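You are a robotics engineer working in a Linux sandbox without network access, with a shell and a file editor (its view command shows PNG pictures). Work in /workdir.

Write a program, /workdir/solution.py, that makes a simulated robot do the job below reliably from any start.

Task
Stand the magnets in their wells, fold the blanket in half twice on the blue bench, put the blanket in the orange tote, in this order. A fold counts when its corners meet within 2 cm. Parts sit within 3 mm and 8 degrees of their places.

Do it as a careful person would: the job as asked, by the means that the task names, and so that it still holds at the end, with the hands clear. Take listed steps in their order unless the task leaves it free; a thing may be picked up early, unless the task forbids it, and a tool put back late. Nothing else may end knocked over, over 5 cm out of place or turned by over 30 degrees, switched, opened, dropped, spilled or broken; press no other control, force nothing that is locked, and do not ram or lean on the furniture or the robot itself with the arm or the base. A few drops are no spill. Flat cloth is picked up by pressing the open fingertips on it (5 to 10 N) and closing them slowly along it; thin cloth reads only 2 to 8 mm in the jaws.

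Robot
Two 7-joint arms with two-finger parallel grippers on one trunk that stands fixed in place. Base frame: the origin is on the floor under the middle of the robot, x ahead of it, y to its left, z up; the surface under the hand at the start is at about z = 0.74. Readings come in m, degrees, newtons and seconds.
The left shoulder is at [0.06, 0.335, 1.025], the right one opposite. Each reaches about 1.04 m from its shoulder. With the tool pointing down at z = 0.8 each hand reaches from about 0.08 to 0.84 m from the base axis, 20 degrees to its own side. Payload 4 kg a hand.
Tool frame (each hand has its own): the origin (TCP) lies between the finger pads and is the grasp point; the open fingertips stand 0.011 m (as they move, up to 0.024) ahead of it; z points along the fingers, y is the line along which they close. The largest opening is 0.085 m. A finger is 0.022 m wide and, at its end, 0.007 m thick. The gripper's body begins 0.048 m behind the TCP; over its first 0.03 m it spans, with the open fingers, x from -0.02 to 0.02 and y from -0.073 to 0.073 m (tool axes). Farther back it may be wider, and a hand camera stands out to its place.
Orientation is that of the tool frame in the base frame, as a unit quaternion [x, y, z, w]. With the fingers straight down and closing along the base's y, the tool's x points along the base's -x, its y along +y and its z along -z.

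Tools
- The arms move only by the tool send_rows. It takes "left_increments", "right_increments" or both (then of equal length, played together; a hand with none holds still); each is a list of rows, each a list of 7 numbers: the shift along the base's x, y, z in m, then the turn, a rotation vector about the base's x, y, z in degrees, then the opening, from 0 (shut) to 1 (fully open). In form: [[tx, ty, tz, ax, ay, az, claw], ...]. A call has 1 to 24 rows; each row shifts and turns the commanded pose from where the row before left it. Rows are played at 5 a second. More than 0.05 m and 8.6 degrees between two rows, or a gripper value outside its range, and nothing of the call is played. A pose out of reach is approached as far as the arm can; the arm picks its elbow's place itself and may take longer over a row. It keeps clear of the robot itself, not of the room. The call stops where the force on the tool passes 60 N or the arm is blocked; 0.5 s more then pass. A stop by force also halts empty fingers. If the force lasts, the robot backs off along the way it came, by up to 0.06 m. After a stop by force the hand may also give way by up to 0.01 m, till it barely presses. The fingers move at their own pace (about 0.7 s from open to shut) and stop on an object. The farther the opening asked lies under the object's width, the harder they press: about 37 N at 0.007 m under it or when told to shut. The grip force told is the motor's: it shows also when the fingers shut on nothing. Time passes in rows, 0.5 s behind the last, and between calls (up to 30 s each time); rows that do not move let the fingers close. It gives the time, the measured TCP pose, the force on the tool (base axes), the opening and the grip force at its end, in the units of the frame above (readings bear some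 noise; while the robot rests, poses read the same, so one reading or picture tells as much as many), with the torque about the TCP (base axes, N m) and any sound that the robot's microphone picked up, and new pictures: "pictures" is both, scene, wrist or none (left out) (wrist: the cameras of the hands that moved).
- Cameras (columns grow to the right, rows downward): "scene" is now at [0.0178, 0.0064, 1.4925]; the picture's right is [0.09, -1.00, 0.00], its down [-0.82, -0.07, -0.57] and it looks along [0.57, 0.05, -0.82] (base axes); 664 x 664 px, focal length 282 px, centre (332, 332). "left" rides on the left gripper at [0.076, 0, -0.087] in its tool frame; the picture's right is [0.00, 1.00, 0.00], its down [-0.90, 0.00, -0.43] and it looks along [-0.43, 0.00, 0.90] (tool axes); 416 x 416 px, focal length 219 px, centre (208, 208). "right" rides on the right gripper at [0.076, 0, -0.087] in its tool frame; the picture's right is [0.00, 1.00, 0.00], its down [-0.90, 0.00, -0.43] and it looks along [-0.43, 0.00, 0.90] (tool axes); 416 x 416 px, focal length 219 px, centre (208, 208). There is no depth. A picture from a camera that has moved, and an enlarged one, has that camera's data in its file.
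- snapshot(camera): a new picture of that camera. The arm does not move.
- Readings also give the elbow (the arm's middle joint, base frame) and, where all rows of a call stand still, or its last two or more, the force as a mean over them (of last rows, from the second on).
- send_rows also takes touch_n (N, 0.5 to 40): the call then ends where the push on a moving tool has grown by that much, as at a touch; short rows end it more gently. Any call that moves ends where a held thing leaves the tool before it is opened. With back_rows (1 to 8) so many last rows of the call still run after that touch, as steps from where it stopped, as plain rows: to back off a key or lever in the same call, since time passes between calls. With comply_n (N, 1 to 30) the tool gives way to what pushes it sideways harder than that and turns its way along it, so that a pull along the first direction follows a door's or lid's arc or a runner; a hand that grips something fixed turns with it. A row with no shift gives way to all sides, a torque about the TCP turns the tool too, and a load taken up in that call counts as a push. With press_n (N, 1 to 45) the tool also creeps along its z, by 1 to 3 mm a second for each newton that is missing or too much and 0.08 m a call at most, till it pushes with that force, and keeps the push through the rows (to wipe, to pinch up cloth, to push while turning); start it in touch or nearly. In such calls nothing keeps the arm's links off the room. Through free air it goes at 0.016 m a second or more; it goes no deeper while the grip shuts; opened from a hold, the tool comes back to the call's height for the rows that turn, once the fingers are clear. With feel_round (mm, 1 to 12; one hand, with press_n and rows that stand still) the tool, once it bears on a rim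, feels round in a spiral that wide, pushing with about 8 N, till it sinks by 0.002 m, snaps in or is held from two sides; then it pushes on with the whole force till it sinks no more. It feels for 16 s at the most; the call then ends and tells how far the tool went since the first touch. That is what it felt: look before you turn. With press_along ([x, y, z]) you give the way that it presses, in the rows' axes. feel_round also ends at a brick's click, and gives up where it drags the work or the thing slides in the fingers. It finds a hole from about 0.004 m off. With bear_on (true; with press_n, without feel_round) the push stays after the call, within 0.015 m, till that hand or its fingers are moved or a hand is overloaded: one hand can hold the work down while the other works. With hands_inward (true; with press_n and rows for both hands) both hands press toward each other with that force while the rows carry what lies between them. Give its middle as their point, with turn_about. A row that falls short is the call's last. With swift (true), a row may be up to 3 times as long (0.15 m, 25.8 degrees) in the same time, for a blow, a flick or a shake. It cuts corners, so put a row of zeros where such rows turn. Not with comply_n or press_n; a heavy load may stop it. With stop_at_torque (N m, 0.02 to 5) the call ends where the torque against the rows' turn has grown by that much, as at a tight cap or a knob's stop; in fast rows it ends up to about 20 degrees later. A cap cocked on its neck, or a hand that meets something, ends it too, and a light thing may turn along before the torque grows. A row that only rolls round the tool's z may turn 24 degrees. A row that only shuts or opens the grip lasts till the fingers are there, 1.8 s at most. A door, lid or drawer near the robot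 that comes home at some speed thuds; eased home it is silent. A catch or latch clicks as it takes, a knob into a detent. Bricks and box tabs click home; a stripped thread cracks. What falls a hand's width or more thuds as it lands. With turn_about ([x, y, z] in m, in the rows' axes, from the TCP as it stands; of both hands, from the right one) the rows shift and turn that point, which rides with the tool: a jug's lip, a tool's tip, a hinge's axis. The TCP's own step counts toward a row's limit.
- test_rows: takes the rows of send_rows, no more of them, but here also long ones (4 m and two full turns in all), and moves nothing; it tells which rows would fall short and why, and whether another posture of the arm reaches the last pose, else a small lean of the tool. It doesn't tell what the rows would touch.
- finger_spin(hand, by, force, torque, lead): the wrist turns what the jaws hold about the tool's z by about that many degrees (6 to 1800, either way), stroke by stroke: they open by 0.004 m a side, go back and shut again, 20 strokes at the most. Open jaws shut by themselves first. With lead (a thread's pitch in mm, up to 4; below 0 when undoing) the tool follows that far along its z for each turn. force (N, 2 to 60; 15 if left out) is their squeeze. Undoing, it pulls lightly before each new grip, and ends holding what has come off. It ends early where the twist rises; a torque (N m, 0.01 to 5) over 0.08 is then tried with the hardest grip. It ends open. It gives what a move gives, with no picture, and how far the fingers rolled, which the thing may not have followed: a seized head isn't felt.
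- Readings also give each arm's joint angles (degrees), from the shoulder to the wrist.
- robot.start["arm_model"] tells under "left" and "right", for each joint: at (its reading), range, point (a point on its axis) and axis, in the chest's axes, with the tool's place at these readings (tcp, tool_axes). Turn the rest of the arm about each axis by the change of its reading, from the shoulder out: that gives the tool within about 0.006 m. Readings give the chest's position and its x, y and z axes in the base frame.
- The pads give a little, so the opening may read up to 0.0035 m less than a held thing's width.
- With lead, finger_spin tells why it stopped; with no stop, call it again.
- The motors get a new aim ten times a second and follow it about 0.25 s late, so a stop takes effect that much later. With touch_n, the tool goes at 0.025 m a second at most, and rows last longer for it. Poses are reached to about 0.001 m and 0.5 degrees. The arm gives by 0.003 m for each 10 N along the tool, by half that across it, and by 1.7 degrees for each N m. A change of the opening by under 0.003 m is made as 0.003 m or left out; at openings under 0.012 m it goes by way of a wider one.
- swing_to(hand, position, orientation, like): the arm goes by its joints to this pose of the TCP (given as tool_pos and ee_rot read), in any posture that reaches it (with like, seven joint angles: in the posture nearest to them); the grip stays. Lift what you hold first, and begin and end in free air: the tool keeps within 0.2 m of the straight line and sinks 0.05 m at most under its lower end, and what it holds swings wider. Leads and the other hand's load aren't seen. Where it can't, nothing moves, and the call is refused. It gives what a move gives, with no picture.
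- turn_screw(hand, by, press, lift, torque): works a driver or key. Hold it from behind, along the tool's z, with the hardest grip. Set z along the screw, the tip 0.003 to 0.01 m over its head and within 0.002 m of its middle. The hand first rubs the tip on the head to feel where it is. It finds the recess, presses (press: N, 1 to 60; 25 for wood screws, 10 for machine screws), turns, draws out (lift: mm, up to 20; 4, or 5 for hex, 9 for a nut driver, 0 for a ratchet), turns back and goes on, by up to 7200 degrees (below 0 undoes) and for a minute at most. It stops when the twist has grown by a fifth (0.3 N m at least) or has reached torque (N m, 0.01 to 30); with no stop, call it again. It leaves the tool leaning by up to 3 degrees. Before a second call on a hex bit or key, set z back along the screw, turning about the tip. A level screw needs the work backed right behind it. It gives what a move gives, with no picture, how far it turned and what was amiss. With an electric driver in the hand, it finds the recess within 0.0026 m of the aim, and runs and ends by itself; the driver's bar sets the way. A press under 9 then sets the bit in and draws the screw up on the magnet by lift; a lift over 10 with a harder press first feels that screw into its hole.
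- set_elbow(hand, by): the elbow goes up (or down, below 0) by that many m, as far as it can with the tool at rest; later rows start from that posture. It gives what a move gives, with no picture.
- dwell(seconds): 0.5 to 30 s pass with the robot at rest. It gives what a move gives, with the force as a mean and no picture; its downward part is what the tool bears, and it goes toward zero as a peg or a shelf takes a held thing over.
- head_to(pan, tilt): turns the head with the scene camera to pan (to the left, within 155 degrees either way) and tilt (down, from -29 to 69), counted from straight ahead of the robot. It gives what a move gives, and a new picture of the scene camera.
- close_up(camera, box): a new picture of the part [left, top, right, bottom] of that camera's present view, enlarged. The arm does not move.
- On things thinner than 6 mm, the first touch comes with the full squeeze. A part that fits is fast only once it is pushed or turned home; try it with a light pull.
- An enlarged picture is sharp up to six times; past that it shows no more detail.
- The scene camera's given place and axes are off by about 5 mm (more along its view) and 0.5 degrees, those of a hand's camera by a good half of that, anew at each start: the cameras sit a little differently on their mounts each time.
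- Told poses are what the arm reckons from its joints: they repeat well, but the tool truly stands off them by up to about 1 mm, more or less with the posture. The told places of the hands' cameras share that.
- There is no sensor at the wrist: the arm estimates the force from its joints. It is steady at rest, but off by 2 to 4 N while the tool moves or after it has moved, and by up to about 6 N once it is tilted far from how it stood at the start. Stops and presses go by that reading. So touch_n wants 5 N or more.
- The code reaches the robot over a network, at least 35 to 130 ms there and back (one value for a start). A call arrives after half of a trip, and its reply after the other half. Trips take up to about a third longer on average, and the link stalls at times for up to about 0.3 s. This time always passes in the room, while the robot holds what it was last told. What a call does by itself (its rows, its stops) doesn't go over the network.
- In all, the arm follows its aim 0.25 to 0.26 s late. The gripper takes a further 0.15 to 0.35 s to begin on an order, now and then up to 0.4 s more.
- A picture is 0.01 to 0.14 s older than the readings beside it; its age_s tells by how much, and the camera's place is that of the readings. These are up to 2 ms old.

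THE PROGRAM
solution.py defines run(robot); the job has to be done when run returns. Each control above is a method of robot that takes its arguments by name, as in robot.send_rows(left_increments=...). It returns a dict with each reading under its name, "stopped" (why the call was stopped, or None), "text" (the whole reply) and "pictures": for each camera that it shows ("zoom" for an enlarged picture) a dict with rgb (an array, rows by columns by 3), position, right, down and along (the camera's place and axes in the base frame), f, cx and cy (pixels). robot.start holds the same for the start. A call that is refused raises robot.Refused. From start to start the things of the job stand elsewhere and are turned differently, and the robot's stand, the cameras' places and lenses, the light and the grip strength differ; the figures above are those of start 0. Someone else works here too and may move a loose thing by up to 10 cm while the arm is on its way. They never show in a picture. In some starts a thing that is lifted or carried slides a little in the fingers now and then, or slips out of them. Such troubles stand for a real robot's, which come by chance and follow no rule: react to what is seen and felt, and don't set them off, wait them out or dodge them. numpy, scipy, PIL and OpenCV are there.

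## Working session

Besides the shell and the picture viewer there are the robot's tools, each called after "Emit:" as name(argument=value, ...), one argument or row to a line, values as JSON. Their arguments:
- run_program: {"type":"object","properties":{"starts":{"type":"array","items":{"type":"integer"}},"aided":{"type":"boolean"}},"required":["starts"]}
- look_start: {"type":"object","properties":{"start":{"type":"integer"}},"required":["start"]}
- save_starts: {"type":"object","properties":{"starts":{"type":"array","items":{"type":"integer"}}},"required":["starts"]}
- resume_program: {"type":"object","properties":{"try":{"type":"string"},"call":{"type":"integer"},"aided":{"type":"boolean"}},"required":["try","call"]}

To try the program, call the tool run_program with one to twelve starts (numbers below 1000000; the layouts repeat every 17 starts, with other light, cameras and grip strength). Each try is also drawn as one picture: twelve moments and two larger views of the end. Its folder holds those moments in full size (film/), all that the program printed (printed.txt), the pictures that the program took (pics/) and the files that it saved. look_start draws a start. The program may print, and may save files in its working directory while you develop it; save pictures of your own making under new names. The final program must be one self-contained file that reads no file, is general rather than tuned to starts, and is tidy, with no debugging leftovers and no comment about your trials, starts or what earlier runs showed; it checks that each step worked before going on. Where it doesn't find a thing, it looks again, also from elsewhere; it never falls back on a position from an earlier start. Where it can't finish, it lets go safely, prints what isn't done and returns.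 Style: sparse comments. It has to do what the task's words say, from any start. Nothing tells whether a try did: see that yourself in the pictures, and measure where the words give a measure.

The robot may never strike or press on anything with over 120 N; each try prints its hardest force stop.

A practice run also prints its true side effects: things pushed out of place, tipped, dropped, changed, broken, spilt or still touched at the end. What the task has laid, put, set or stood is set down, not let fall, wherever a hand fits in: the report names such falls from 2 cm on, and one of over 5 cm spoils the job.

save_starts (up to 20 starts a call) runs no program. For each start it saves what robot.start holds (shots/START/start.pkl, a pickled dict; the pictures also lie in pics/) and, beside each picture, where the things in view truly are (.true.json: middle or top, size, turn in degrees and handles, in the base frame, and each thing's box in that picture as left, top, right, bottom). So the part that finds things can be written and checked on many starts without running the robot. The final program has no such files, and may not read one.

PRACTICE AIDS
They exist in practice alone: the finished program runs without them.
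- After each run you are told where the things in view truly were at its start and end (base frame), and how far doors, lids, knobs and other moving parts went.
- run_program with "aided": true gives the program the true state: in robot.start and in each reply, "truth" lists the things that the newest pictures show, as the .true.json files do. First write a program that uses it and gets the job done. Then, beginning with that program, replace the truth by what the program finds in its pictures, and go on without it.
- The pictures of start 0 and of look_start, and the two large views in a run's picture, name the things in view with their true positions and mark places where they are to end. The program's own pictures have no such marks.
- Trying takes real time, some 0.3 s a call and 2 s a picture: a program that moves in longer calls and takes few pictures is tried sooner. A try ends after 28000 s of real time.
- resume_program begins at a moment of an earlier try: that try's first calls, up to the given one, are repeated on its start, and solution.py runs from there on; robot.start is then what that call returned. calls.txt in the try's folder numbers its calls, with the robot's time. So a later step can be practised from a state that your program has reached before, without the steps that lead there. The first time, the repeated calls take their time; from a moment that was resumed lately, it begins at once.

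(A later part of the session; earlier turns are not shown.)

```bash
cd /workdir; cat dev/core.py
```

```text
"""Stand the magnets in their wells, fold the blanket twice, and lay it in the tote."""
import collections
import contextlib
import itertools
import math

import cv2
import numpy as np
from scipy import ndimage, optimize
from scipy.spatial.transform import Rotation

HANDS = ('left', 'right')
SIDE = {'left': 1, 'right': -1}
OTHER = {'left': 'right', 'right': 'left'}
UP = np.array([0.0, 0.0, 1.0])

SHOULDER = {h: np.array([0.06, 0.335 * SIDE[h], 1.025]) for h in HANDS}
UPPER_ARM, FOREARM, WRIST_TO_TIP = 0.421, 0.314, 0.333
TIP = 0.024
STROKE = 0.085
TOP = 0.74
BENCH_TINT = np.array([0.75, 0.91, 1.0])


class Setback(Exception):
    """A step did not work out."""


# ---------------------------------------------------------------- geometry
# A pose is [x, y, z, heading, tilt, bank]: the place of the shut fingertips, the way the hand's
# camera faces, and how far the fingers point from straight down to that way and to its right.

def norm(v):
    return np.linalg.norm(v, axis=-1)


def unit(v):
    return v / norm(v)[..., None]


def way(degrees):
    a = np.radians(degrees)
    return np.stack([np.cos(a), np.sin(a), np.zeros_like(a)], -1)


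def heading(v):
    return np.degrees(np.arctan2(v[..., 1], v[..., 0]))


def wrap(degrees):
    return (degrees + 180) % 360 - 180


def at(p, z):
    q = np.array(p, float)
    q[..., 2] = z
    return q


class Frame:
    """A place and a way on the bench top; several at once if they are arrays."""

    def __init__(self, origin, az):
        self.origin, self.az = origin, np.asarray(az, float)
        self.ahead, self.left = way(az), way(az + 90)

    def __call__(self, ahead, left=0.0, up=0.0):
        return self.origin + ahead * self.ahead + left * self.left + up * UP

    def __getitem__(self, index):
        return Frame(self.origin[index], self.az[index])

    def shifted(self, ahead, up=0.0):
        return Frame(self(ahead, 0, up), self.az)

    def turned(self, by):
        return Frame(self.origin, self.az + by)

    def box(self, length, width):
        return np.array([self(a * length / 2, s * width / 2) for a in (-1, -0.5, 0, 0.5, 1) for s in (-1, -0.5, 0, 0.5, 1)])

    def local(self, points):
        d = points[..., :3] - self.origin
        return d @ self.ahead, d @ self.left


def grid(centre, radius, cell):
    ticks = np.arange(-radius, radius, cell)
    return centre + np.stack([*np.meshgrid(ticks, ticks, indexing='ij'), np.zeros((len(ticks),) * 2)], -1)


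def pose(p, az, tilt, bank=0):
    p = np.asarray(p, float)
    return np.stack(np.broadcast_arrays(p[..., 0], p[..., 1], p[..., 2], az, tilt, bank), -1)


def moved(q, by):
    return q + np.concatenate([by, np.zeros_like(by)], -1)


def axes(q):
    t, b = np.radians(q[..., 4:5]), np.radians(q[..., 5:6])
    f, down = way(q[..., 3]), way(q[..., 3] - 90) * np.sin(b) - UP * np.cos(b)
    x, z = f * np.cos(t) - down * np.sin(t), f * np.sin(t) + down * np.cos(t)
    return x, np.cross(z, x), z


def rolled(q, degrees):
    """The pose turned about the line of its fingers."""
    x, y, z = axes(q)
    y = y * math.cos(math.radians(degrees)) + x * math.sin(math.radians(degrees))
    return posed(q[..., :3], np.cross(y, z), y, z)


def posed(p, x, y, z):
    az = wrap(heading(y) + 90)
    tilt = np.arctan2((z * way(az)).sum(-1), (x * way(az)).sum(-1))
    return pose(p, az, np.degrees(tilt), np.degrees(np.arcsin(y[..., 2])))


def rotation(q):
    return Rotation.from_matrix(np.stack(axes(q), -1))


def outward(hand, p):
    return heading(p[..., :3] - SHOULDER[hand])


def joints(hand, q):
    """Wrist and raised elbow for a pose."""
    wrist = q[..., :3] - WRIST_TO_TIP * axes(q)[2]
    span = norm(wrist - SHOULDER[hand])[..., None]
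    along = (wrist - SHOULDER[hand]) / span
    foot = np.clip((UPPER_ARM ** 2 - FOREARM ** 2 + span ** 2) / (2 * span), 0, UPPER_ARM)
    lift = unit(UP - along[..., 2:] * along)
    return wrist, SHOULDER[hand] + foot * along + np.sqrt(UPPER_ARM ** 2 - foot ** 2) * lift


def posture(hand, q):
    """Rough joint angles for a pose, with the elbow up."""
    wrist, elbow = joints(hand, q)
    az = outward(hand, wrist)
    upper, fore, tool = (math.degrees(math.atan2(v @ way(az), v[2])) % 360
                         for v in (elbow - SHOULDER[hand], wrist - elbow, axes(q)[2]))
    roll = SIDE[hand] * (az - heading(axes(q)[1]) - 90)
    return [float(wrap(a)) for a in (-SIDE[hand] * az, upper, 0, fore - upper, 0, max(wrap(tool - fore), 10), roll)]


def strain(hand, q):
    """0 where the arm is at ease, 1 near the end of a joint's range."""
    wrist, elbow = joints(hand, q)
    span = norm(wrist - SHOULDER[hand])
    bend = np.degrees(np.arccos(np.clip((unit(wrist - elbow) * axes(q)[2]).sum(-1), -1, 1)))
    turn = np.abs(wrap(q[..., 3] - outward(hand, wrist)))
    lead = ((elbow - SHOULDER[hand]) * way(outward(hand, wrist))).sum(-1)
    parts = [(span - 0.63) / 0.09, (span - 0.7) / 0.01, (0.36 - span) / 0.09, (0.3 - span) / 0.02,
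             (bend - 85) / 40, (bend - 108) / 5, (turn - 100) / 50, (0.06 - lead) / 0.08]
    return sum(np.maximum(p, 0) ** 2 for p in parts)


def straightness(hand, q):
    """Grows as the wrist nears its straight posture, where it may flip over."""
    wrist, elbow = joints(hand, q)
    out = way(outward(hand, wrist))
    fore, tool = (np.degrees(np.arctan2((v * out).sum(-1), -v[..., 2])) for v in (wrist - elbow, axes(q)[2]))
    return (np.maximum(20 - (fore - tool), 0) / 50) ** 2


def choices(hand, p, az=None, tilt=25, tilts=(0, 40), swing=0, roll=0):
    """Poses at each point p round the wished heading and tilt, and their costs."""
    p = np.asarray(p, float)
    az = outward(hand, p) if az is None else np.broadcast_to(az, p.shape[:-1])
    grid = np.meshgrid(np.arange(-swing, swing + 1, 15), np.arange(tilts[0], tilts[1] + 1, 10 if roll else 5),
                       np.arange(-roll, roll + 1, 15))
    turns, leans, rolls = (a.ravel() for a in grid)
    q = pose(p[..., None, :], az[..., None] + turns, leans, rolls)
    return q, strain(hand, q) + straightness(hand, q) + (turns / 150) ** 2 + ((leans - tilt) / 80) ** 2 + (rolls / 45) ** 2


def pick(poses, index):
    return np.take_along_axis(poses, index[..., None, None], -2)[..., 0, :]


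def easiest(hand, p, *wishes, **freedom):
    """The least strained of the choices, and its cost."""
    q, cost = choices(hand, p, *wishes, **freedom)
    return pick(q, cost.argmin(-1)), cost.min(-1)


def resting(hand, focus):
    """A pose out of the way of work at a point."""
    p = SHOULDER[hand] + 0.5 * way(outward(hand, focus) + SIDE[hand] * 40)
    return pose(at(p, 1.06), outward(hand, p), 25)


def screened(across, down):
    """How far bearings from a hand's camera lie outside its picture, and how far behind its open fingers."""
    outside = np.maximum(np.maximum(abs(across), -down) - 0.87, down - 0.56)
    return np.maximum(outside, 0), np.clip(np.minimum(down - 0.1, abs(across) - 0.28), 0, 0.1)


def sightings(hand, points):
    """Poses from which the hand's camera shows some points closely and steeply, and their costs."""
    centre = points.mean(0)
    ups, backs, turns, leans = (a.ravel() for a in np.meshgrid(
        np.arange(0.15, 0.47, 0.035), np.arange(-0.04, 0.29, 0.04), np.arange(-45, 46, 15), np.arange(0, 61, 6)))
    az = outward(hand, centre) + turns
    q = pose(centre + ups[:, None] * UP - backs[:, None] * way(az), az, leans)
    x, y, z = axes(q)
    rays = points[:, None] - (q[:, :3] + 0.076 * x - 0.111 * z)
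    depth, across, down = ((rays * axis).sum(-1) for axis in (0.9 * z - 0.43 * x, y, -0.9 * x - 0.43 * z))
    outside, shaded = screened(across / np.maximum(depth, 0.01), down / np.maximum(depth, 0.01))
    blur = (rays ** 2).sum(-1) / -rays[..., 2]
    return q, (strain(hand, q) + straightness(hand, q) + (turns / 120) ** 2
               + 30 * outside.max(0) + 8 * shaded.max(0) + 20 * shaded.mean(0) + 3 * blur.max(0))


def in_reach(hand, q):
    """The pose, drawn back toward the shoulder if it is too far out."""
    wrist = joints(hand, q)[0]
    return moved(q, -max(norm(wrist - SHOULDER[hand]) - 0.7, 0) * way(outward(hand, wrist)))


HAND_BALLS = np.array([  # tool x, tool y, distance behind the tips, radius
    [0, 0, 0.02, 0.022], [0, 0.04, 0.075, 0.03], [0, -0.04, 0.075, 0.03], [0, 0, 0.13, 0.045],
    [0.076, 0, 0.125, 0.03], [0.06, 0, 0.175, 0.045], [0, 0, 0.2, 0.045], [0, 0, 0.27, 0.045], [0, 0, 0.333, 0.055]])
RADII = np.r_[HAND_BALLS[:, 3], np.full(7, 0.055)]


def balls(hand, q):
    x, y, z = (a[..., None, :] for a in axes(q))
    wrist, elbow = (a[..., None, :] for a in joints(hand, q))
    s = np.array([0.25, 0.5, 0.75, 1.0])[:, None]
    b = HAND_BALLS
    return np.concatenate([q[..., None, :3] + b[:, :1] * x + b[:, 1:2] * y - b[:, 2:3] * z,
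                           wrist + s * (elbow - wrist), elbow + s[:3] * (SHOULDER[hand] - elbow)], -2)


def clearance(poses):
    """Free space between the two arms."""
    a, b = (balls(h, poses[h]) for h in HANDS)
    squares = (a * a).sum(-1)[..., :, None] + (b * b).sum(-1)[..., None, :] - 2 * a @ b.swapaxes(-1, -2)
    return (np.sqrt(abs(squares)) - (RADII[:, None] + RADII)).min((-1, -2))


# ---------------------------------------------------------------- pictures

Patch = collections.namedtuple('Patch', 'middle radius roundness points')


def rings(mask):
    """The outlines of a mask's patches as (column, row), largest first."""
    found = cv2.findContours(mask.astype(np.uint8), cv2.RETR_EXTERNAL, cv2.CHAIN_APPROX_NONE)[0]
    return [ring[:, 0] for ring in sorted(found, key=cv2.contourArea, reverse=True)]


def filled(ring, like):
    return cv2.fillPoly(np.zeros(like.shape, np.uint8), [ring], 1) > 0


class View:
    def __init__(self, picture, gain=1.0, shift=(0, 0, 0), camera=None):
        self.rgb, self.camera = np.asarray(picture['rgb']), camera
        self.axes = np.array([picture['right'], picture['down'], picture['along']], float)
        self.place = np.asarray(picture['position'], float) + shift @ self.axes
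        self.f = picture['f']
        self.centre = np.array([picture['cx'], picture['cy']]) - 0.5
        soft = cv2.GaussianBlur(self.rgb.astype(np.float32), (0, 0), 0.8) * gain + 2
        self.r, self.g, self.b = np.moveaxis(soft, -1, 0)

    def pixel(self, points):
        d = (points - self.place) @ self.axes.T
        return self.centre + self.f * d[..., :2] / np.maximum(d[..., 2:], 1e-3)

    def shows(self, points, border=6):
        px = self.pixel(points)
        return ((px > border) & (px < self.rgb.shape[0] - border)).all(-1)

    def unscreened(self, points):
        """Whether a hand's camera sees points past the fingers."""
        across, down = np.moveaxis((self.pixel(points) - self.centre) / self.f, -1, 0)
        return sum(screened(across, down)) < 0.03

    def ray(self, pixels):
        d = (np.asarray(pixels, float) - self.centre) / self.f
        return d @ self.axes[:2] + self.axes[2]

    def ground(self, pixels, z=TOP):
        ray = self.ray(pixels)
        return self.place + ray * (z - self.place[2]) / np.minimum(ray[..., 2:], -0.05)

    def sample(self, image, points, outside=0.0):
        px = self.pixel(points)
        return ndimage.map_coordinates(image.astype(np.float32), [px[..., 1], px[..., 0]], order=1, cval=outside)

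    def yellow(self):
        return (self.b < 0.8 * self.g) & (self.g > 0.73 * self.r) & (self.g < 0.99 * self.r) & (self.r > 35)

    def orange(self):
        return (self.g < 0.7 * self.r) & (self.b < 0.9 * self.g) & (self.r > 60)

    def pale_blue(self):
        tinted = (self.r < 0.84 * self.b) & (self.g > 0.83 * self.b) & (self.g < 0.99 * self.b) & (self.g > 65)
        return tinted & (self.g > 0.68 * np.median(self.g[tinted])) if tinted.any() else tinted

    def deep_blue(self):
        glare = np.clip((self.b - 170) / 60, 0, 1)
        return (self.r < (0.6 + 0.2 * glare) * self.b) & (self.g < (0.78 + 0.07 * glare) * self.b) & (self.b > 45)

    def patches(self, mask, z):
        """The patches of a mask, laid onto a level."""
        labels, _ = ndimage.label(mask)
        for pixels in ndimage.value_indices(labels, ignore_value=0).values():
            points = self.ground(np.stack(pixels[::-1], -1), z)
            areas = ((points - self.place) @ self.axes[2]) ** 3 / (self.f ** 2 * (self.place[2] - z))
            middle = np.average(points, 0, areas)
            radius = math.sqrt(abs(areas.sum()) / math.pi)
            yield Patch(middle, radius, radius / max(norm(points - middle).max(), radius), points)

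    def white_balance(self):
        """Gains that give the bench, the bluest wide surface, its true tint."""
        lit = np.stack([self.r, self.g, self.b], -1)[(self.g > 60) & (self.b < 250)]
        tint = lit[:, 0] / lit[:, 2]
        gain = BENCH_TINT / np.median(lit[tint < 1.08 * np.percentile(tint, 4)], 0)
        return gain / gain[1]

    def mount_error(self, tcp, turn, gap):
        """How far the camera sits off its told place, from the open fingers' outline; None if that is not clear."""
        pads = tcp + turn.apply([[x, s * gap / 2, z] for s in (-1, 1)
                                 for x, z in ((0.011, 0.011), (-0.011, 0.011), (-0.011, -0.02))])
        px = self.pixel(pads).reshape(2, 3, 2)
        rows = np.arange(int(px[0, 0, 1]) + 14, int(px[0, 1, 1]) + 26)
        edges = []
        for (column, _), s in zip(px[:, 1], (-1, 1)):
            columns = int(column) + s * np.arange(-14, 28)
            strip = self.rgb[rows[:, None], columns].sum(-1).astype(float)
            level = (strip[:, :4].mean(1) + np.percentile(strip, 15, axis=1)) / 2
            first = np.maximum((strip < level[:, None]).argmax(1), 1)
            light, dark = (strip[np.arange(len(rows)), first + k] for k in (-1, 0))
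            edges.append(columns[first] - s * (level - dark) / np.maximum(light - dark, 1))

        def misfit(shift):
            outline = self.pixel(pads - shift @ self.axes).reshape(2, 3, 2)
            return np.concatenate([np.interp(rows, p[:, 1], p[:, 0]) - e for p, e in zip(outline, edges)])

        fit = optimize.least_squares(misfit, np.zeros(3), x_scale=0.001, loss='cauchy', f_scale=0.5)
        return fit.x if np.percentile(abs(fit.fun), 90) < 0.8 else None


# ---------------------------------------------------------------- motion

class Arms:
    def __init__(self, robot):
        self.robot = robot
        self.now = robot.start
        self.claw = {h: 1.0 for h in HANDS}
        self.gain, self.shift = {}, {}
        scene = View(robot.start['pictures']['scene'])
        self.focus = scene.ground(scene.centre)

    def call(self, name, **arguments):
        try:
            reply = getattr(self.robot, name)(**arguments)
        except self.robot.Refused as refusal:
            raise Setback(f'{name} was refused: {refusal}') from refusal
        if 'left_tool_pos' in reply:
            self.now = reply
        return reply

    def look(self, camera, reply=None):
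        """A camera's view, from a reply if it holds one; the camera is calibrated as soon as a view allows it."""
        if not reply or camera not in reply['pictures']:
            reply = self.call('snapshot', camera=camera)
        picture = reply['pictures'][camera]
        if camera not in self.gain:
            self.gain[camera] = View(picture).white_balance()
        if camera in HANDS and camera not in self.shift and reply is self.now and self.gap(camera) > STROKE - 0.0005:
            shift = View(picture).mount_error(self.now[camera + '_tool_pos'], self.turned(camera), self.gap(camera))
            print('shift', camera, shift, self.gain[camera])
            if shift is not None:
                self.shift[camera] = shift
        return View(picture, self.gain[camera], self.shift.get(camera, (0, 0, 0)), camera)

    def enlarge(self, view, points):
        """The part of the camera's present view that shows some points."""
        px, size = view.pixel(points), len(view.rgb)
        half = np.clip(np.ptp(px, axis=0).max() / 2, size / 12, size / 4)
        middle = np.clip((px.min(0) + px.max(0)) / 2, half, size - half)
        reply = self.call('close_up', camera=view.camera, box=[int(a) for a in (*(middle - half), *(middle + half))])
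        return View(reply['pictures']['zoom'], self.gain[view.camera], self.shift.get(view.camera, (0, 0, 0)))

    def gap(self, hand):
        return self.now[hand + '_finger_gap']

    def holds(self, hand):
        return self.claw[hand] == 0 and self.gap(hand) > 0.001

    def turned(self, hand):
        return Rotation.from_quat(self.now[hand + '_ee_rot'])

    def tip(self, hand):
        return np.array(self.now[hand + '_tool_pos']) + self.turned(hand).apply([0, 0, TIP])

    def pose(self, hand):
        return posed(self.tip(hand), *self.turned(hand).as_matrix().T)

    def play(self, rows, pictures='none', **options):
        count = len(next(iter(rows.values())))
        for i in range(0, count, 24):
            part = {h + '_increments': np.asarray(r[i:i + 24], float).tolist() for h, r in rows.items()}
            reply = self.call('send_rows', pictures=pictures if i + 24 >= count else 'none', **part, **options)
            if reply['stopped']:
                break
        return reply

    def route(self, ways, step=0.045, ease=False):
        """Poses of both hands, row by row, along the given waypoints."""
        knots = {}
        for h, points in ways.items():
            k = np.array([self.pose(h), *points])
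            out = outward(h, k)
            k[:, 3] = out + wrap(k[:, 3] - out)
            knots[h] = k
        legs = [np.diff(k, axis=0) for k in knots.values()]
        length = np.max([np.maximum(norm(d[:, :3]) / step, norm(d[:, 3:]) / 7.5) for d in legs], 0)
        marks = np.r_[0, np.cumsum(length + 1e-6)]
        pace = np.ones(math.ceil(marks[-1]))
        if ease and len(pace) > 1:
            pace = np.r_[0.25, 0.6, pace[1:], 0.6, 0.25]
        times = np.r_[0, np.cumsum(pace)] / pace.sum() * marks[-1]
        return {h: np.stack([np.interp(times, marks, k[:, i]) for i in range(6)], 1) for h, k in knots.items()}

    def room(self, track):
        """Free space between the arms at each row of a route."""
        return clearance({h: track.get(h, self.pose(h)) for h in HANDS})

    def glide(self, ways, step=0.045, rest=0, ease=True, pictures='none', openings=None, close=False, **options):
        """Moves the hands together through their waypoints, and checks that they got there.

        Their openings change to the given ones on the way; `close` is for hands that work side by side.
        """
        track = self.route(ways, step, ease)
        room = self.room(track)
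        if close:
            print('room', room.min())
        if room[1:].min() < min(-0.06 * close, room[0] - 0.003):
            raise Setback('the arms would meet')
        rows = {}
        for h, q in track.items():
            turn = Rotation.concatenate([self.turned(h), rotation(q[1:])])
            place = q[:, :3] - turn.apply([0, 0, TIP])
            steps = np.c_[np.diff(place, axis=0), (turn[1:] * turn[:-1].inv()).as_rotvec(degrees=True)]
            steps[:, 3:] /= np.maximum(norm(steps[:, 3:]) / 8.5, 1)[:, None]
            before, self.claw[h] = self.claw[h], (openings or {}).get(h, self.claw[h] * STROKE) / STROKE
            rows[h] = np.r_[np.c_[steps, np.linspace(before, self.claw[h], len(q))[1:]], np.tile([0] * 6 + [self.claw[h]], (rest, 1))]
        reply = self.play(rows, pictures, **options)
        if not options and any(norm(self.tip(h) - q[-1, :3]) > 0.02 for h, q in track.items()):
            raise Setback('a hand did not get to its place')
        return reply

    def go(self, hand, *points, **options):
        return self.glide({hand: points}, **options)

    def view_from(self, hand, *points, rest=0):
        return self.look(hand, self.go(hand, *points, rest=rest, pictures='wrist'))

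    def swing(self, hand, q):
        """Goes by the joints, to a posture with the elbow up and the wrist mid-range; partly by rows if there is no such way."""
        turn = rotation(q)
        for _ in range(3):
            with contextlib.suppress(Setback):
                self.call('swing_to', hand=hand, position=(q[:3] - turn.apply([0, 0, TIP])).tolist(),
                          orientation=turn.as_quat().tolist(), like=posture(hand, q))
                break
            track = self.route({hand: [q]})[hand]
            self.go(hand, track[len(track) // 2])
        if norm(self.tip(hand) - q[:3]) > 0.02:
            self.go(hand, q)

    def at_ease(self, hand):
        angles = self.now[hand + '_joint angles']
        sag = norm(self.now[hand + '_elbow'] - joints(hand, self.pose(hand))[1])
        return sag < 0.12 and angles[5] > 0 and max(abs(angles[2]), abs(angles[4])) < 80

    def grip(self, hands, opening):
        for h in hands:
            self.claw[h] = min(opening / STROKE, 1.0)
        self.play({h: [[0] * 6 + [self.claw[h]]] for h in hands})

    def rest_pose(self, hand):
        return resting(hand, self.focus)

    def rise(self, *hands, z=0.88):
        low = {h: [in_reach(h, at(self.pose(h), z))] for h in hands if self.tip(h)[2] < z - 0.01}
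        if low:
            self.glide(low, close=True)

    def withdraw(self, hand):
        """One hand opens and goes to its rest."""
        if self.claw[hand] < 1:
            self.grip([hand], STROKE)
        self.rise(hand, z=0.92)
        if not self.at_ease(hand):
            self.swing(hand, self.rest_pose(hand))
        elif norm(self.tip(hand) - self.rest_pose(hand)[:3]) > 0.01:
            self.go(hand, self.rest_pose(hand))

    def tight(self, goals):
        """Whether the arms would come close on their direct ways."""
        room = self.room(self.route({h: [goals[h]] for h in HANDS}))
        return room.min() < min(0.04, room[0] - 0.005, room[-1] - 0.005)

    def first(self, goals):
        """The hand that should lead if the two go to their goals one after the other."""
        return max(HANDS, key=lambda h: self.room(self.route(
            {h: [goals[h]] * 2, OTHER[h]: [self.pose(OTHER[h]), goals[OTHER[h]]]})).clip(max=0.05).min())

    def reach(self, goals, pictures='none'):
        """Takes the open hands to their poses or else their rests; by way of these if they are in each other's way."""
        for h in HANDS:
            self.claw[h] = 1.0
        rests = {h: self.rest_pose(h) for h in HANDS}
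        goals = rests | goals
        cramped = [h for h in HANDS if not self.at_ease(h)]
        if cramped or self.tight(goals):
            self.rise(*HANDS)
            leader = self.first(rests)
            for h in (leader, OTHER[leader]):
                (self.swing if h in cramped else self.go)(h, rests[h])
        if self.tight(goals):
            leader = self.first(goals)
            self.go(leader, goals[leader])
        moving = [h for h in HANDS if norm(self.tip(h) - goals[h][:3]) > 0.005 or self.gap(h) < STROKE - 0.003
                  or (self.turned(h).inv() * rotation(goals[h])).magnitude() > 0.03]
        return self.glide({h: [goals[h]] for h in moving or HANDS}, pictures=pictures)

    def view_at(self, hand, q):
        return self.look(hand, self.reach({hand: q}, 'wrist'))

    def overlook(self, points):
        """A view of some points from above, by the hand that gets it more easily."""
        options = []
        for h in HANDS:
            q, cost = sightings(h, points)
            q, cost = q[cost.argsort()[:200]], np.sort(cost)[:200]
            cost += 5 * (clearance({h: q, OTHER[h]: self.rest_pose(OTHER[h])}) < 0.06)
            options.append((cost.min(), h, q[cost.argmin()]))
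        self.rise(*HANDS, z=TOP + 0.08)
        return self.view_at(*min(options)[1:])


def nearer(point):
    """The hand that gets to a point more easily."""
    return min(HANDS, key=lambda h: easiest(h, point, tilts=(0, 40 + 100 * (point[2] - TOP)))[1]
               + 0.2 * norm(point - SHOULDER[h]))
```

```bash
cd /workdir; cat dev/dbg.py dev/main.py; head -5 runs/079_start53/calls.txt; ls runs | tail -30; cat dev/tr.py; cat dev/t27.py
```

```text
import time as _time, traceback as _tb, builtins as _bi, json as _json
np.set_printoptions(precision=4, suppress=True, linewidth=220, legacy='1.25')
_LOG = open('log.txt', 'w', buffering=1)
def print(*a):
    _LOG.write('## ' + ' '.join(map(str, a)) + '\n')
    if a[0] in ('size', 'follow', 'pinch', 'stretch', 'tail', 'flap', 'found') and _SPY and 'blanket' in _SPY[0].truth:
        c = _SPY[0].corners(); d = [int(1000 * norm(c[i] - c[j])) for i, j in ((0, 1), (1, 2), (2, 3), (3, 0), (0, 2), (1, 3))]
        rel = np.round(1000 * (c - c.mean(0))).astype(int).tolist() if max(d) < 80 else np.round(1000 * (c - [0, 0, TOP])).astype(int).tolist()
        _LOG.write(f'##      TRUE {d} {rel} top {_SPY[0].truth["blanket"]["top_z"]}\n')
_SPY = []

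class Spy:
    def __init__(s, robot):
        _SPY.append(s); s.r = robot; s.start = robot.start; s.Refused = robot.Refused; s.n = 0; s.truth = {}; s.note(robot.start); s.t0 = _time.time(); s.last = None; s.cap = 1e9; s.t = 0
    def note(s, r):
        for t in r.get('truth') or []: s.truth[t['name']] = t
    def corners(s): return np.array(s.truth['blanket']['own_corners'])
    def __getattr__(s, name):
        def f(**k):
            if s.t > s.cap: raise TimeoutError('cap')
            r = getattr(s.r, name)(**k); s.n += 1; s.note(r); s.t = r.get('time') or s.t
            who = '<'.join(x.name for x in _tb.extract_stack()[::-1] if x.name not in ('f', 'call', 'play', 'glide', 'go', '<module>', 'run', '_run_code', '_run_module_as_main', '_run_module_code', 'run_path', '<listcomp>', '<dictcomp>'))
            who = '<'.join(who.split('<')[:5])
            line = f'[{s.n}] {name} {who} t={r.get("time")} real={_time.time()-s.t0:.0f} {"+".join(r.get("pictures") or {})}'
            if 'time' in r:
                for h in HANDS:
                    if h + '_increments' in k or k.get('hand') == h:
                        tip = np.array(r[h + '_tool_pos']) + Rotation.from_quat(r[h + '_ee_rot']).apply([0, 0, TIP])
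                        line += f' | {h[0]} {tip} F{r[h+"_ft_force"]} gap {r[h+"_finger_gap"]} g{r[h+"_grasp_force"]} q{np.round(r[h+"_joint angles"]).astype(int)}'
            _LOG.write(line + '\n')
            for l in r['text'].split('\n'):
                if not l.startswith(('left_', 'right_', 'time', 'chest', 'head pan', 'left joints', 'right joints', 'taken', 'stops so far')): _LOG.write('     > ' + l[:200] + '\n')
            if 'blanket' in s.truth and s.truth['blanket']['own_corners'] != s.last:
                s.last = s.truth['blanket']['own_corners']
                _LOG.write(f'     c {s.last} open {s.truth["blanket"]["lies_open"]} top {s.truth["blanket"]["top_z"]}\n')
            return r
        return f


# ---------------------------------------------------------------- the job

def clear_off(arms):
    """Opens both hands and takes them away from the work."""
    for hand in HANDS:
        with contextlib.suppress(Setback):
            arms.rise(hand, z=TOP + 0.1)
    with contextlib.suppress(Setback):
        arms.reach({})


def run(robot):
    arms = Arms(robot)
    undone = 'the magnets, the folds and the blanket in the tote'
    try:
        for hand in HANDS:
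            arms.swing(hand, arms.rest_pose(hand))
        for hand in HANDS:
            arms.look(hand)
        magnets = Magnets(arms, sight_tote(arms))
        magnets.stand()
        print('STAGE magnets', arms.now['time'])
        undone = 'the folds and the blanket in the tote'
        Blanket(arms, survey_bench(arms, magnets.tote), magnets.bed()).fold_and_store()
        undone = 'the magnets'
        magnets.check()
    except Setback as setback:
        print(f'Not done: {undone}; {setback}.')
    clear_off(arms)
1 7.8 s swing_to
2 15.6 s swing_to
3 15.7 s snapshot
4 15.8 s snapshot
5 15.9 s snapshot
068_start60
068_start62
068_start63
068_start65
068_start66
069_start53
070_start53
071_start53
072_start53
073_start53
074_start53
075_start53
076_start53
077_start53
078_start53
079_start53
080_start41
081_start58
082_start68
082_start69
082_start70
082_start71
082_start73
082_start74
082_start75
082_start77
082_start80
082_start82
082_start83
082_start84
import re,sys,glob,numpy as np
np.set_printoptions(linewidth=200)
def trace(d, first='STAGE half'):
    L=open(d+'/log.txt').read().split('\n')
    idx=[i for i,l in enumerate(L) if first in l]
    if not idx: return []
    out=[];who=None
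    for l in L[idx[-1]:]:
        m=re.match(r'\[(\d+)\] (\w+) (\S+) t=(\S+)',l)
        if m: who=(int(m[1]),m[3],m[4])
        m=re.match(r'\s+c (\[\[.*\]\]) open',l)
        if m: out.append((who,np.array(eval(m[1]))*1000-[0,0,740]))
    return out
if __name__=='__main__':
  for s in sys.argv[2:]:
    T=trace('runs/%s_start%s'%(sys.argv[1],s)); print('==',s)
    c=T[0][1]; r=[0,3] if c[0,1]<c[1,1] else [1,2]; l=[1,2] if r==[0,3] else [0,3]
    if c[r[0],2]+c[l[0],2]>c[r[1],2]+c[l[1],2]: r=r[::-1]; l=l[::-1]
    f=lambda v:'%4d%4d%4d'%tuple(np.round(v))
    for who,c in T:
        print('%3d %-28s lowL%s | upL-lowL%s | upR-lowR%s | lowR-lowL%s | max %d'%(who[0],who[1][:28],f(c[l[0]]),f(c[l[1]]-c[l[0]]),f(c[r[1]]-c[r[0]]),f(c[r[0]]-c[l[0]]),max(np.linalg.norm(a-b) for a in c for b in c)))


HAND_BALLS[5] = [0, 0, 0.125, 0.03]
def grips_(arms): return [(arms.gap(h), arms.now[h + '_grasp_force']) for h in HANDS]
def back(opening): return 0.0134 * (opening / STROKE) ** 2.7

def run(robot):
    robot = Spy(robot)
    try:
        O = dict(cycles=((0.045, 0.0),), last=0.014, drop=0.002)
        O.update(KKK); print(O)
        arms, bench = resumed(robot, claw=1.0)
        b = Blanket(arms, bench, 0.0275)
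        f, width = Frame(np.array([0.4535, 0.0545, TOP]), 89.8), 0.235
        g = Frame(f.origin, -90.0)
        az = {'left': 179.8, 'right': -0.2}
        def poses(s, bank=0, tilt=0):
            return {h: pose(s(0, SIDE[h] * (width / 2 - INSET)), az[h], (tilt if h == 'right' else -tilt), bank * -SIDE[h]) for h in HANDS}
        def go(stations, bank, tilt=0, **k):
            arms.glide({h: [poses(s, bank, tilt)[h] for s in stations] for h in HANDS}, **k)
        packet = f.shifted(0.02)
        S = lambda a, up: packet.shifted(-(a - SHORT / 4), up)
        reply = robot.start
        for i, (depth, final) in enumerate(O['cycles']):
            hang = SHORT / 2 - depth - 0.003
            opening = depth + 0.006
            grips = {}
            for h in HANDS:
                outline = Outline(arms.look(h, reply), bench, f.origin, 0.3, TOP + 0.005)
                edge = outline.edge(Frame(at(arms.tip(h), TOP), g.az), (-0.02, 0.02), 0.05)[0]
                grips[h] = pose(edge(opening / 2 - depth), az[h], 0, SIDE[h] * np.degrees(O['drop'] / (opening + 0.007)))
                print('edge', h, edge.origin, edge.az, axes(grips[h])[2])
                arms.claw[h] = opening / STROKE
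            c0 = robot.corners()
            def rep(name):
                print(name, 'moved', mm((robot.corners() - c0) @ g.ahead), mm((robot.corners() - c0) @ g.left), 'top', robot.truth['blanket']['top_z'], [(mm((arms.tip(h) - grips[h][:3]) @ g.ahead), round(1000 * (arms.tip(h)[2] - TOP), 1), arms.gap(h), arms.now[h + '_grasp_force'], arms.now[h + '_ft_force'][2]) for h in HANDS])
            arms.glide({h: [moved(q, up * UP) for up in (0.05, 0.01 - back(opening))] for h, q in grips.items()}, rest=1)
            arms.play({h: [[0] * 6 + [opening / STROKE]] * 4 for h in HANDS}, press_n=8, press_along=[0, 0, -1], pictures='wrist')
            rep('pressed')
            w = np.linspace(opening, 0.016, round((opening - 0.016) / 0.006) + 1)
            arms.play({h: np.c_[np.outer(np.diff(w) / 2, g.ahead) + np.outer(-0.6 * np.diff(back(w)), UP), np.zeros((len(w) - 1, 3)), w[1:] / STROKE] for h in HANDS}, press_n=8, press_along=[0, 0, -1], pictures='wrist')
            rep('pushed')
            arms.grip(HANDS, final)
            rep('shut')
            arms.play({h: [[0, 0, 0.012, 0, 0, 0, arms.claw[h]]] * 2 for h in HANDS}, pictures='wrist')
            go([S(0.07, 0.1), S(-0.04, hang + 0.025)], 0, 5, step=0.04, rest=3)
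            state(robot, arms, f'hang {hang} {mm(arms.tip("left")[2] - robot.corners()[:, 2])}', g)
            go([S(0.07, hang - 0.055), S(hang - 0.011, 0.04), S(hang - 0.007, O['last'])], 0, step=0.028)
            state(robot, arms, f'laid', g)
            held = {h: arms.pose(h) for h in HANDS}
            arms.grip(HANDS, 0.035)
            reply = arms.glide({h: [moved(q, 0.01 * g.ahead), moved(q, 0.03 * g.ahead + 0.03 * UP), moved(q, 0.03 * g.ahead + 0.08 * UP)] for h, q in held.items()}, step=0.02, pictures='wrist')
            state(robot, arms, 'free', g)
    except Exception:
        print(_tb.format_exc())
        arms.look('scene')
```

```bash
cd /workdir; python3 dev/tr.py 082 70 75 77 82 84 | cut -c1-150 | awk 'NR%1==0' | head -150; grep -n '' runs/068_start53/calls.txt | sed -n '60,100p' | tr '\n' ';'; sed -n 1,3p runs/079_start53/log.txt | cut -c1-200; ls runs/079_start53; wc -l runs/079_start53/calls.txt
```

```text
== 70
199 gather<take_half<fold_again< lowL 431 556   3 | upL-lowL   0  -1   2 | upR-lowR  -2  -1   2 | lowR-lowL   6-351  -2 | max 352
200 gather<take_half<fold_again< lowL 433 554   3 | upL-lowL   0  -2   2 | upR-lowR  -1  -1   2 | lowR-lowL   8-353  -2 | max 354
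201 lift<take_half<fold_again<fo lowL 433 554   3 | upL-lowL   0  -1   2 | upR-lowR  -1  -1   2 | lowR-lowL   7-352  -2 | max 353
202 lift<take_half<fold_again<fo lowL 433 554   3 | upL-lowL   1  -1   2 | upR-lowR  -1  -1   2 | lowR-lowL   5-352  -2 | max 353
203 take_half<fold_again<fold_an lowL 442 552   3 | upL-lowL   0  -1   2 | upR-lowR  -2  -1   2 | lowR-lowL  -7-353  -2 | max 354
206 take_half<fold_again<fold_an lowL 442 552   3 | upL-lowL   0  -1   2 | upR-lowR  -1  -1   2 | lowR-lowL -13-353  -2 | max 354
207 take_half<fold_again<fold_an lowL 442 552   3 | upL-lowL   0  -1   2 | upR-lowR   4  -3   5 | lowR-lowL -18-342  28 | max 346
208 take_half<fold_again<fold_an lowL 442 552   3 | upL-lowL  -1  -2   2 | upR-lowR   3  -3   3 | lowR-lowL -15-345  26 | max 349
209 take_half<fold_again<fold_an lowL 444 551   3 | upL-lowL   0  -1   2 | upR-lowR   3  -3   4 | lowR-lowL -17-344  26 | max 348
210 through<turn_over<fold_again lowL 437 284   3 | upL-lowL   0  -2   2 | upR-lowR   2   1   4 | lowR-lowL -17-184 100 | max 211
211 through<turn_over<fold_again lowL 438 283   3 | upL-lowL   0  -1   2 | upR-lowR   2   1   5 | lowR-lowL -19-135  90 | max 165
212 through<turn_over<fold_again lowL 441 293   3 | upL-lowL   0  -2   2 | upR-lowR   2   2   4 | lowR-lowL  -2 -44  34 | max 56
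213 grip<sweep_off<smooth_tab<tu lowL 441 293   3 | upL-lowL  -1  -2   2 | upR-lowR   3   1   4 | lowR-lowL  -3 -44  34 | max 57
214 sweep_off<smooth_tab<turn_ov lowL 441 294   3 | upL-lowL  -1  -2   2 | upR-lowR   3   2   4 | lowR-lowL  -2 -45  34 | max 57
215 turn_over<fold_again<fold_an lowL 441 294   2 | upL-lowL   0  -2   2 | upR-lowR   5  19 -13 | lowR-lowL  -6 -14  17 | max 23
222 gather<take_packet<put_away< lowL 441 294   2 | upL-lowL   0  -2   2 | upR-lowR   5  18 -13 | lowR-lowL  -6 -13  17 | max 22
223 gather<take_packet<put_away< lowL 441 294   2 | upL-lowL   0  -2   2 | upR-lowR   5  19 -13 | lowR-lowL  -6 -13  17 | max 23
224 gather<take_packet<put_away< lowL 437 279   1 | upL-lowL   0  -2   2 | upR-lowR   4  20  -9 | lowR-lowL  -6  -9  13 | max 22
225 lift<take_packet<put_away<fo lowL 437 280   1 | upL-lowL   0  -2   1 | upR-lowR   3  20  -8 | lowR-lowL  -6  -9  11 | max 21
226 lift<take_packet<put_away<fo lowL 436 279   1 | upL-lowL   0  -2   1 | upR-lowR   4  20  -7 | lowR-lowL  -6  -9  11 | max 21
227 put_away<fold_and_store      lowL 524   2   7 | upL-lowL   2 -19  -1 | upR-lowR   1  25   1 | lowR-lowL  -2 -30   2 | max 30
228 put_away<fold_and_store      lowL 524   2   7 | upL-lowL   1 -18  -1 | upR-lowR   1  25   1 | lowR-lowL  -2 -29   2 | max 29
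229 grip<sweep_off<put_away<fold lowL 524   3   7 | upL-lowL   1 -18   0 | upR-lowR   1  25   1 | lowR-lowL  -3 -29   2 | max 29
230 sweep_off<put_away<fold_and_ lowL 524   4   7 | upL-lowL   1 -18   0 | upR-lowR   2  24   1 | lowR-lowL  -3 -29   2 | max 29
== 75
207 gather<take_half<fold_again< lowL 409 195   1 | upL-lowL   0   4   2 | upR-lowR   0   3  10 | lowR-lowL  -4-356   0 | max 360
208 lift<take_half<fold_again<fo lowL 410 195   1 | upL-lowL   0   4   2 | upR-lowR  -1   4  10 | lowR-lowL  -6-357   0 | max 361
209 lift<take_half<fold_again<fo lowL 411 195   1 | upL-lowL   0   4   2 | upR-lowR   1   4  11 | lowR-lowL  -8-357   0 | max 361
210 take_half<fold_again<fold_an lowL 412 195   1 | upL-lowL   0   4   2 | upR-lowR   0   4  11 | lowR-lowL  -9-357   0 | max 361
213 take_half<fold_again<fold_an lowL 412 195   1 | upL-lowL   1   4   2 | upR-lowR   0   4  10 | lowR-lowL -15-356   0 | max 360
214 take_half<fold_again<fold_an lowL 413 195   1 | upL-lowL   0   4   3 | upR-lowR   5  10  11 | lowR-lowL -18-346  29 | max 351
215 take_half<fold_again<fold_an lowL 412 195   1 | upL-lowL   0   3   2 | upR-lowR   3   1   1 | lowR-lowL -15-346  29 | max 350
216 take_half<fold_again<fold_an lowL 414 194   1 | upL-lowL   0   4   2 | upR-lowR   3   1   0 | lowR-lowL -17-345  30 | max 350
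217 through<turn_over<fold_again lowL 409 176   1 | upL-lowL  -1   4   2 | upR-lowR   2   1  -1 | lowR-lowL -17-139 107 | max 178
218 through<turn_over<fold_again lowL 409 176   1 | upL-lowL  -1   4   2 | upR-lowR   2   1  -1 | lowR-lowL -20-113  94 | max 150
219 through<turn_over<fold_again lowL 411 192   1 | upL-lowL  -1   4   1 | upR-lowR   2   1  -2 | lowR-lowL  -3 -37  37 | max 54
221 sweep_off<smooth_tab<turn_ov lowL 410 192   1 | upL-lowL   0   4   1 | upR-lowR  -2   1  -1 | lowR-lowL   1 -37  36 | max 53
222 turn_over<fold_again<fold_an lowL 410 192   1 | upL-lowL   0   5   1 | upR-lowR  -5   3 -13 | lowR-lowL   2  -3  16 | max 17
234 gather<take_packet<put_away< lowL 411 190   1 | upL-lowL  -1   5   1 | upR-lowR  -5   2 -11 | lowR-lowL   1  -3  14 | max 15
235 lift<take_packet<put_away<fo lowL 411 190   1 | upL-lowL  -1   5   1 | upR-lowR  -5   2 -11 | lowR-lowL   1  -3  13 | max 14
236 lift<take_packet<put_away<fo lowL 410 195   1 | upL-lowL   0   4   1 | upR-lowR  -3   2  -9 | lowR-lowL   0  -3  11 | max 12
237 put_away<fold_and_store      lowL 417-234   1 | upL-lowL  -2   5   1 | upR-lowR  -3   3  -3 | lowR-lowL   1 -10   9 | max 17
238 put_away<fold_and_store      lowL 410-386   5 | upL-lowL  -2   2   2 | upR-lowR   0   7  -7 | lowR-lowL   0 -22  14 | max 26
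239 grip<sweep_off<put_away<fold lowL 410-385   5 | upL-lowL  -2   2   3 | upR-lowR   0   7  -8 | lowR-lowL   1 -22  16 | max 27
240 sweep_off<put_away<fold_and_ lowL 410-385   5 | upL-lowL  -2   2   3 | upR-lowR  -1   7  -7 | lowR-lowL   2 -21  16 | max 26
== 77
162 gather<take_half<fold_again< lowL 370 100   3 | upL-lowL  -1   5   0 | upR-lowR   2   6   8 | lowR-lowL -11-354  -2 | max 359
163 lift<take_half<fold_again<fo lowL 371 100   3 | upL-lowL  -1   5   0 | upR-lowR   2   6   8 | lowR-lowL -16-353  -2 | max 358
164 lift<take_half<fold_again<fo lowL 371 100   3 | upL-lowL  -1   5   0 | upR-lowR   2   5   8 | lowR-lowL -17-352  -2 | max 357
165 take_half<fold_again<fold_an lowL 373 100   3 | upL-lowL  -1   5   0 | upR-lowR   3   6   8 | lowR-lowL -25-353  -2 | max 358
166 take_half<fold_again<fold_an lowL 373 100   3 | upL-lowL  -1   5   0 | upR-lowR   4   5   8 | lowR-lowL -24-353  -2 | max 358
167 take_half<fold_again<fold_an lowL 373 100   3 | upL-lowL  -1   5   0 | upR-lowR  16  33  48 | lowR-lowL -25-353  -2 | max 358
168 take_half<fold_again<fold_an lowL 375 101   3 | upL-lowL  -1   5   0 | upR-lowR  16   5  13 | lowR-lowL -41-348  -2 | max 355
169 take_half<fold_again<fold_an lowL 375 106   2 | upL-lowL  -1   5   1 | upR-lowR  20   6   8 | lowR-lowL -42-347  17 | max 354
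170 take_half<fold_again<fold_an lowL 375 106   2 | upL-lowL  -1   5   1 | upR-lowR  19   6   5 | lowR-lowL -42-349  15 | max 356
171 take_half<fold_again<fold_an lowL 375 106   2 | upL-lowL   0   5   1 | upR-lowR  19   6   6 | lowR-lowL -42-349  15 | max 356
172 through<turn_over<fold_again lowL 372  99   2 | upL-lowL  -1   5   0 | upR-lowR  19   5   2 | lowR-lowL -31-168  90 | max 197
173 through<turn_over<fold_again lowL 372  99   2 | upL-lowL  -1   5   0 | upR-lowR  19   8   3 | lowR-lowL -32-141  75 | max 167
174 through<turn_over<fold_again lowL 375 105   1 | upL-lowL  -1   6   2 | upR-lowR  20   8   1 | lowR-lowL -14 -29  19 | max 41
175 grip<sweep_off<smooth_tab<tu lowL 373 105   1 | upL-lowL  -1   6   2 | upR-lowR  20   7   1 | lowR-lowL -13 -28  19 | max 39
176 sweep_off<smooth_tab<turn_ov lowL 374 105   1 | upL-lowL  -1   6   2 | upR-lowR  20   7   1 | lowR-lowL -14 -28  19 | max 40
177 turn_over<fold_again<fold_an lowL 373 105   2 | upL-lowL  -1   6   0 | upR-lowR  20   5  -5 | lowR-lowL -11  -9  15 | max 23
184 gather<take_packet<put_away< lowL 373 105   2 | upL-lowL  -1   6   0 | upR-lowR  20   4  -5 | lowR-lowL -11  -8  15 | max 22
185 gather<take_packet<put_away< lowL 373 105   2 | upL-lowL  -1   5   0 | upR-lowR  20   5  -5 | lowR-lowL -11  -9  15 | max 22
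186 gather<take_packet<put_away< lowL 372 106   2 | upL-lowL  -1   6   0 | upR-lowR  21   6  -5 | lowR-lowL -10  -9  15 | max 23
187 lift<take_packet<put_away<fo lowL 372 108   2 | upL-lowL  -1   6   0 | upR-lowR  21   6  -5 | lowR-lowL -10  -9  15 | max 23
188 lift<take_packet<put_away<fo lowL 372 104   1 | upL-lowL  -1   5   1 | upR-lowR  18   5  -4 | lowR-lowL  -5  -8  14 | max 19
189 put_away<fold_and_store      lowL 387-316   1 | upL-lowL  -1   5   1 | upR-lowR  18   8  -2 | lowR-lowL  -5 -10   7 | max 19
190 put_away<fold_and_store      lowL 385-430   5 | upL-lowL  -3  -4   1 | upR-lowR  20   8  -1 | lowR-lowL  -6 -19   9 | max 21
192 sweep_off<put_away<fold_and_ lowL 385-430   5 | upL-lowL  -3  -4   2 | upR-lowR  20   8  -1 | lowR-lowL  -6 -19   9 | max 21
== 82
150 gather<take_half<fold_again< lowL 454 431   1 | upL-lowL  -3  -5   1 | upR-lowR  -6  -6   2 | lowR-lowL   7-354   2 | max 360
151 lift<take_half<fold_again<fo lowL 455 429   1 | upL-lowL  -3  -5   1 | upR-lowR  -4  -8   2 | lowR-lowL   6-353   3 | max 361
152 lift<take_half<fold_again<fo lowL 455 429   1 | upL-lowL  -3  -5   1 | upR-lowR  -3  -8   2 | lowR-lowL   3-352   3 | max 360
153 take_half<fold_again<fold_an lowL 455 429   1 | upL-lowL  -3  -5   1 | upR-lowR  -3  -9   1 | lowR-lowL   1-351   3 | max 360
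155 take_half<fold_again<fold_an lowL 455 429   1 | upL-lowL  -3  -5   1 | upR-lowR  -2  -9   1 | lowR-lowL   1-351   2 | max 360
156 take_half<fold_again<fold_an lowL 458 430   1 | upL-lowL  -3  -5   1 | upR-lowR   6 -12  10 | lowR-lowL -21-347   6 | max 359
157 take_half<fold_again<fold_an lowL 459 431   1 | upL-lowL  -3  -5   1 | upR-lowR  16 -18  15 | lowR-lowL -30-335  21 | max 355
158 take_half<fold_again<fold_an lowL 459 431   1 | upL-lowL  -3  -5   1 | upR-lowR  16 -21  10 | lowR-lowL -30-333  24 | max 355
159 take_half<fold_again<fold_an lowL 459 431   1 | upL-lowL  -3  -5   1 | upR-lowR  17 -21  10 | lowR-lowL -31-333  24 | max 355
160 through<turn_over<fold_again lowL 458 232   1 | upL-lowL  -4  -7   1 | upR-lowR   2  -8  26 | lowR-lowL  -9-181  79 | max 216
161 through<turn_over<fold_again lowL 458 229   1 | upL-lowL  -3  -7   1 | upR-lowR  -1  -8  27 | lowR-lowL  -8-136  64 | max 170
162 through<turn_over<fold_again lowL 457 229   1 | upL-lowL  -3  -7   2 | upR-lowR  12  -4  23 | lowR-lowL   1 -28  17 | max 52
163 grip<sweep_off<smooth_tab<tu lowL 457 229   1 | upL-lowL  -3  -7   2 | upR-lowR  13  -4  23 | lowR-lowL   1 -28  17 | max 53
164 sweep_off<smooth_tab<turn_ov lowL 457 228   1 | upL-lowL  -4  -7   2 | upR-lowR  13  -4  23 | lowR-lowL   1 -27  17 | max 52
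165 turn_over<fold_again<fold_an lowL 456 228   1 | upL-lowL  -3  -7   1 | upR-lowR  13  28   2 | lowR-lowL  -1 -19  10 | max 30
177 gather<take_packet<put_away< lowL 454 225   1 | upL-lowL  -2  -7   1 | upR-lowR  10  29   2 | lowR-lowL   0 -19   9 | max 30
178 lift<take_packet<put_away<fo lowL 454 225   1 | upL-lowL  -2  -7   1 | upR-lowR   9  31   2 | lowR-lowL   1 -20   9 | max 32
179 lift<take_packet<put_away<fo lowL 455 227   1 | upL-lowL  -3  -7   1 | upR-lowR   4  31   3 | lowR-lowL   6 -21   8 | max 31
180 put_away<fold_and_store      lowL 541-102  11 | upL-lowL  -5 -18  -4 | upR-lowR   4  36   0 | lowR-lowL   3 -42   0 | max 42
181 put_away<fold_and_store      lowL 542-105   5 | upL-lowL  -6 -20   1 | upR-lowR   6  35   1 | lowR-lowL   0 -43   5 | max 43
182 grip<sweep_off<put_away<fold lowL 542-104   5 | upL-lowL  -6 -20   1 | upR-lowR   6  36   1 | lowR-lowL   1 -44   5 | max 44
183 sweep_off<put_away<fold_and_ lowL 542-104   5 | upL-lowL  -6 -20   1 | upR-lowR   7  36   1 | lowR-lowL   0 -44   5 | max 44
== 84
60:60 177.1 s send_rows;61:61 179.6 s send_rows;62:62 183.4 s send_rows;63:63 187.7 s send_rows;64:64 189.7 s send_rows;65:65 191.1 s send_rows;66:66 194.5 s send_rows;67:67 195.2 s send_rows;68:68 197.0 s send_rows;69:69 197.9 s send_rows;70:70 199.3 s send_rows;71:71 204.2 s send_rows;72:72 204.3 s snapshot;73:73 204.4 s snapshot;74:74 209.9 s send_rows;75:75 211.6 s send_rows;76:76 215.4 s send_rows;77:77 219.2 s send_rows;78:78 220.6 s send_rows;79:79 222.8 s send_rows;80:80 226.7 s send_rows;81:81 230.6 s send_rows;82:82 232.2 s send_rows;83:83 233.5 s send_rows;84:84 236.2 s send_rows;85:85 241.8 s send_rows;86:86 243.4 s send_rows;87:87 247.9 s send_rows;88:88 251.9 s send_rows;89:89 253.2 s send_rows;90:90 255.4 s send_rows;91:91 259.0 s send_rows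;92:92 263.1 s send_rows;93:93 264.6 s send_rows;94:94 266.0 s send_rows;95:95 268.2 s send_rows;96:96 269.7 s send_rows;97:97 270.9 s send_rows;98:98 274.6 s send_rows;99:99 277.7 s send_rows;100:100 279.2 s send_rows;## rough [(476.4, 'left', 7.5), (1.4, 'right', 0.0)]
[1] send_rows reach t=187.6 real=10 scene+left | l [0.4346 0.6651 1.0593] F[-0.5, -1.0, 0.3] gap 0.0849 g0.0 q[-32   8  12  97  -4  50   4]
     c [[0.445, 0.477, 0.741], [0.434, 0.12, 0.741], [0.433, 0.114, 0.741], [0.441, 0.468, 0.741]] open 0.51 top 0.754
calls.txt
film
film.png
log.txt
pics
printed.txt
solution.py
108 runs/079_start53/calls.txtTraceback (most recent call last):
  File "/workdir/dev/tr.py", line 17, in <module>
    c=T[0][1]; r=[0,3] if c[0,1]<c[1,1] else [1,2]; l=[1,2] if r==[0,3] else [0,3]
      ~^^^
IndexError: list index out of range
```

```bash
cd /workdir; cat dev/pics.py; grep -n "close_up\|STAGE" runs/082_start75/log.txt | tail -12 | cut -c1-160; ls runs/082_start75/pics | tail -22 | tr '\n' ' '; grep -n "close_up" runs/082_start70/log.txt | tail -4 | cut -c1-100;  ls runs/082_start70/pics/*zoom.png | tail -4
```

```text
"""usage: pics.py RUN pattern -> picture files taken by calls whose log line matches"""
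import re,sys,glob
def pics(d,pat):
    files=sorted(glob.glob(d+'/pics/*.png')); nums=sorted({int(f.split('/')[-1][:3]) for f in files})[1:]
    out=[];k=0
    for l in open(d+'/log.txt'):
        m=re.match(r'\[(\d+)\] (\w+) (\S+) t=\S+ real=\d+ ([a-z+]+)',l)
        if m:
            if re.search(pat,l): out+=[f for f in files if int(f.split('/')[-1][:3])==nums[k]]
            k+=1
    return out
if __name__=='__main__':
    for d in sorted(glob.glob('runs/%s_start*'%sys.argv[1]),key=lambda d:int(d.split('start')[1])): print(*pics(d,sys.argv[2]))
380:## STAGE rough 384.6
425:## STAGE spread 427.3
468:## STAGE spread 468.9
474:## STAGE flat 474.1
506:## STAGE half 505.2
568:## STAGE quarter 556.5
576:[229] close_up enlarge<insp<measure<_m<check_packet t=None real=2176 zoom
578:[230] close_up enlarge<insp<measure<_m<check_packet t=None real=2176 zoom
609:[242] close_up enlarge<insp<measure<_m<check_packet t=None real=2258 zoom
611:[243] close_up enlarge<insp<measure<_m<check_packet t=None real=2258 zoom
615:## STAGE done 599.7
618:[245] close_up enlarge<survey<check t=None real=2261 zoom
262_left.json 262_left.png 262_right.json 262_right.png 272_right.json 272_right.png 273_right.json 273_right.png 274_zoom.json 274_zoom.png 275_zoom.json 275_zoom.png 287_right.json 287_right.png 288_zoom.json 288_zoom.png 289_zoom.json 289_zoom.png 290_right.json 290_right.png 291_zoom.json 291_zoom.png 575:[220] close_up enlarge<insp<measure<_m<check_packet t=None real=2056 zoom
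608:[232] close_up enlarge<insp<measure<_m<check_packet t=None real=2146 zoom
610:[233] close_up enlarge<insp<measure<_m<check_packet t=None real=2146 zoom
617:[235] close_up enlarge<survey<check t=None real=2150 zoom
runs/082_start70/pics/263_zoom.png
runs/082_start70/pics/276_zoom.png
runs/082_start70/pics/277_zoom.png
runs/082_start70/pics/279_zoom.png
```

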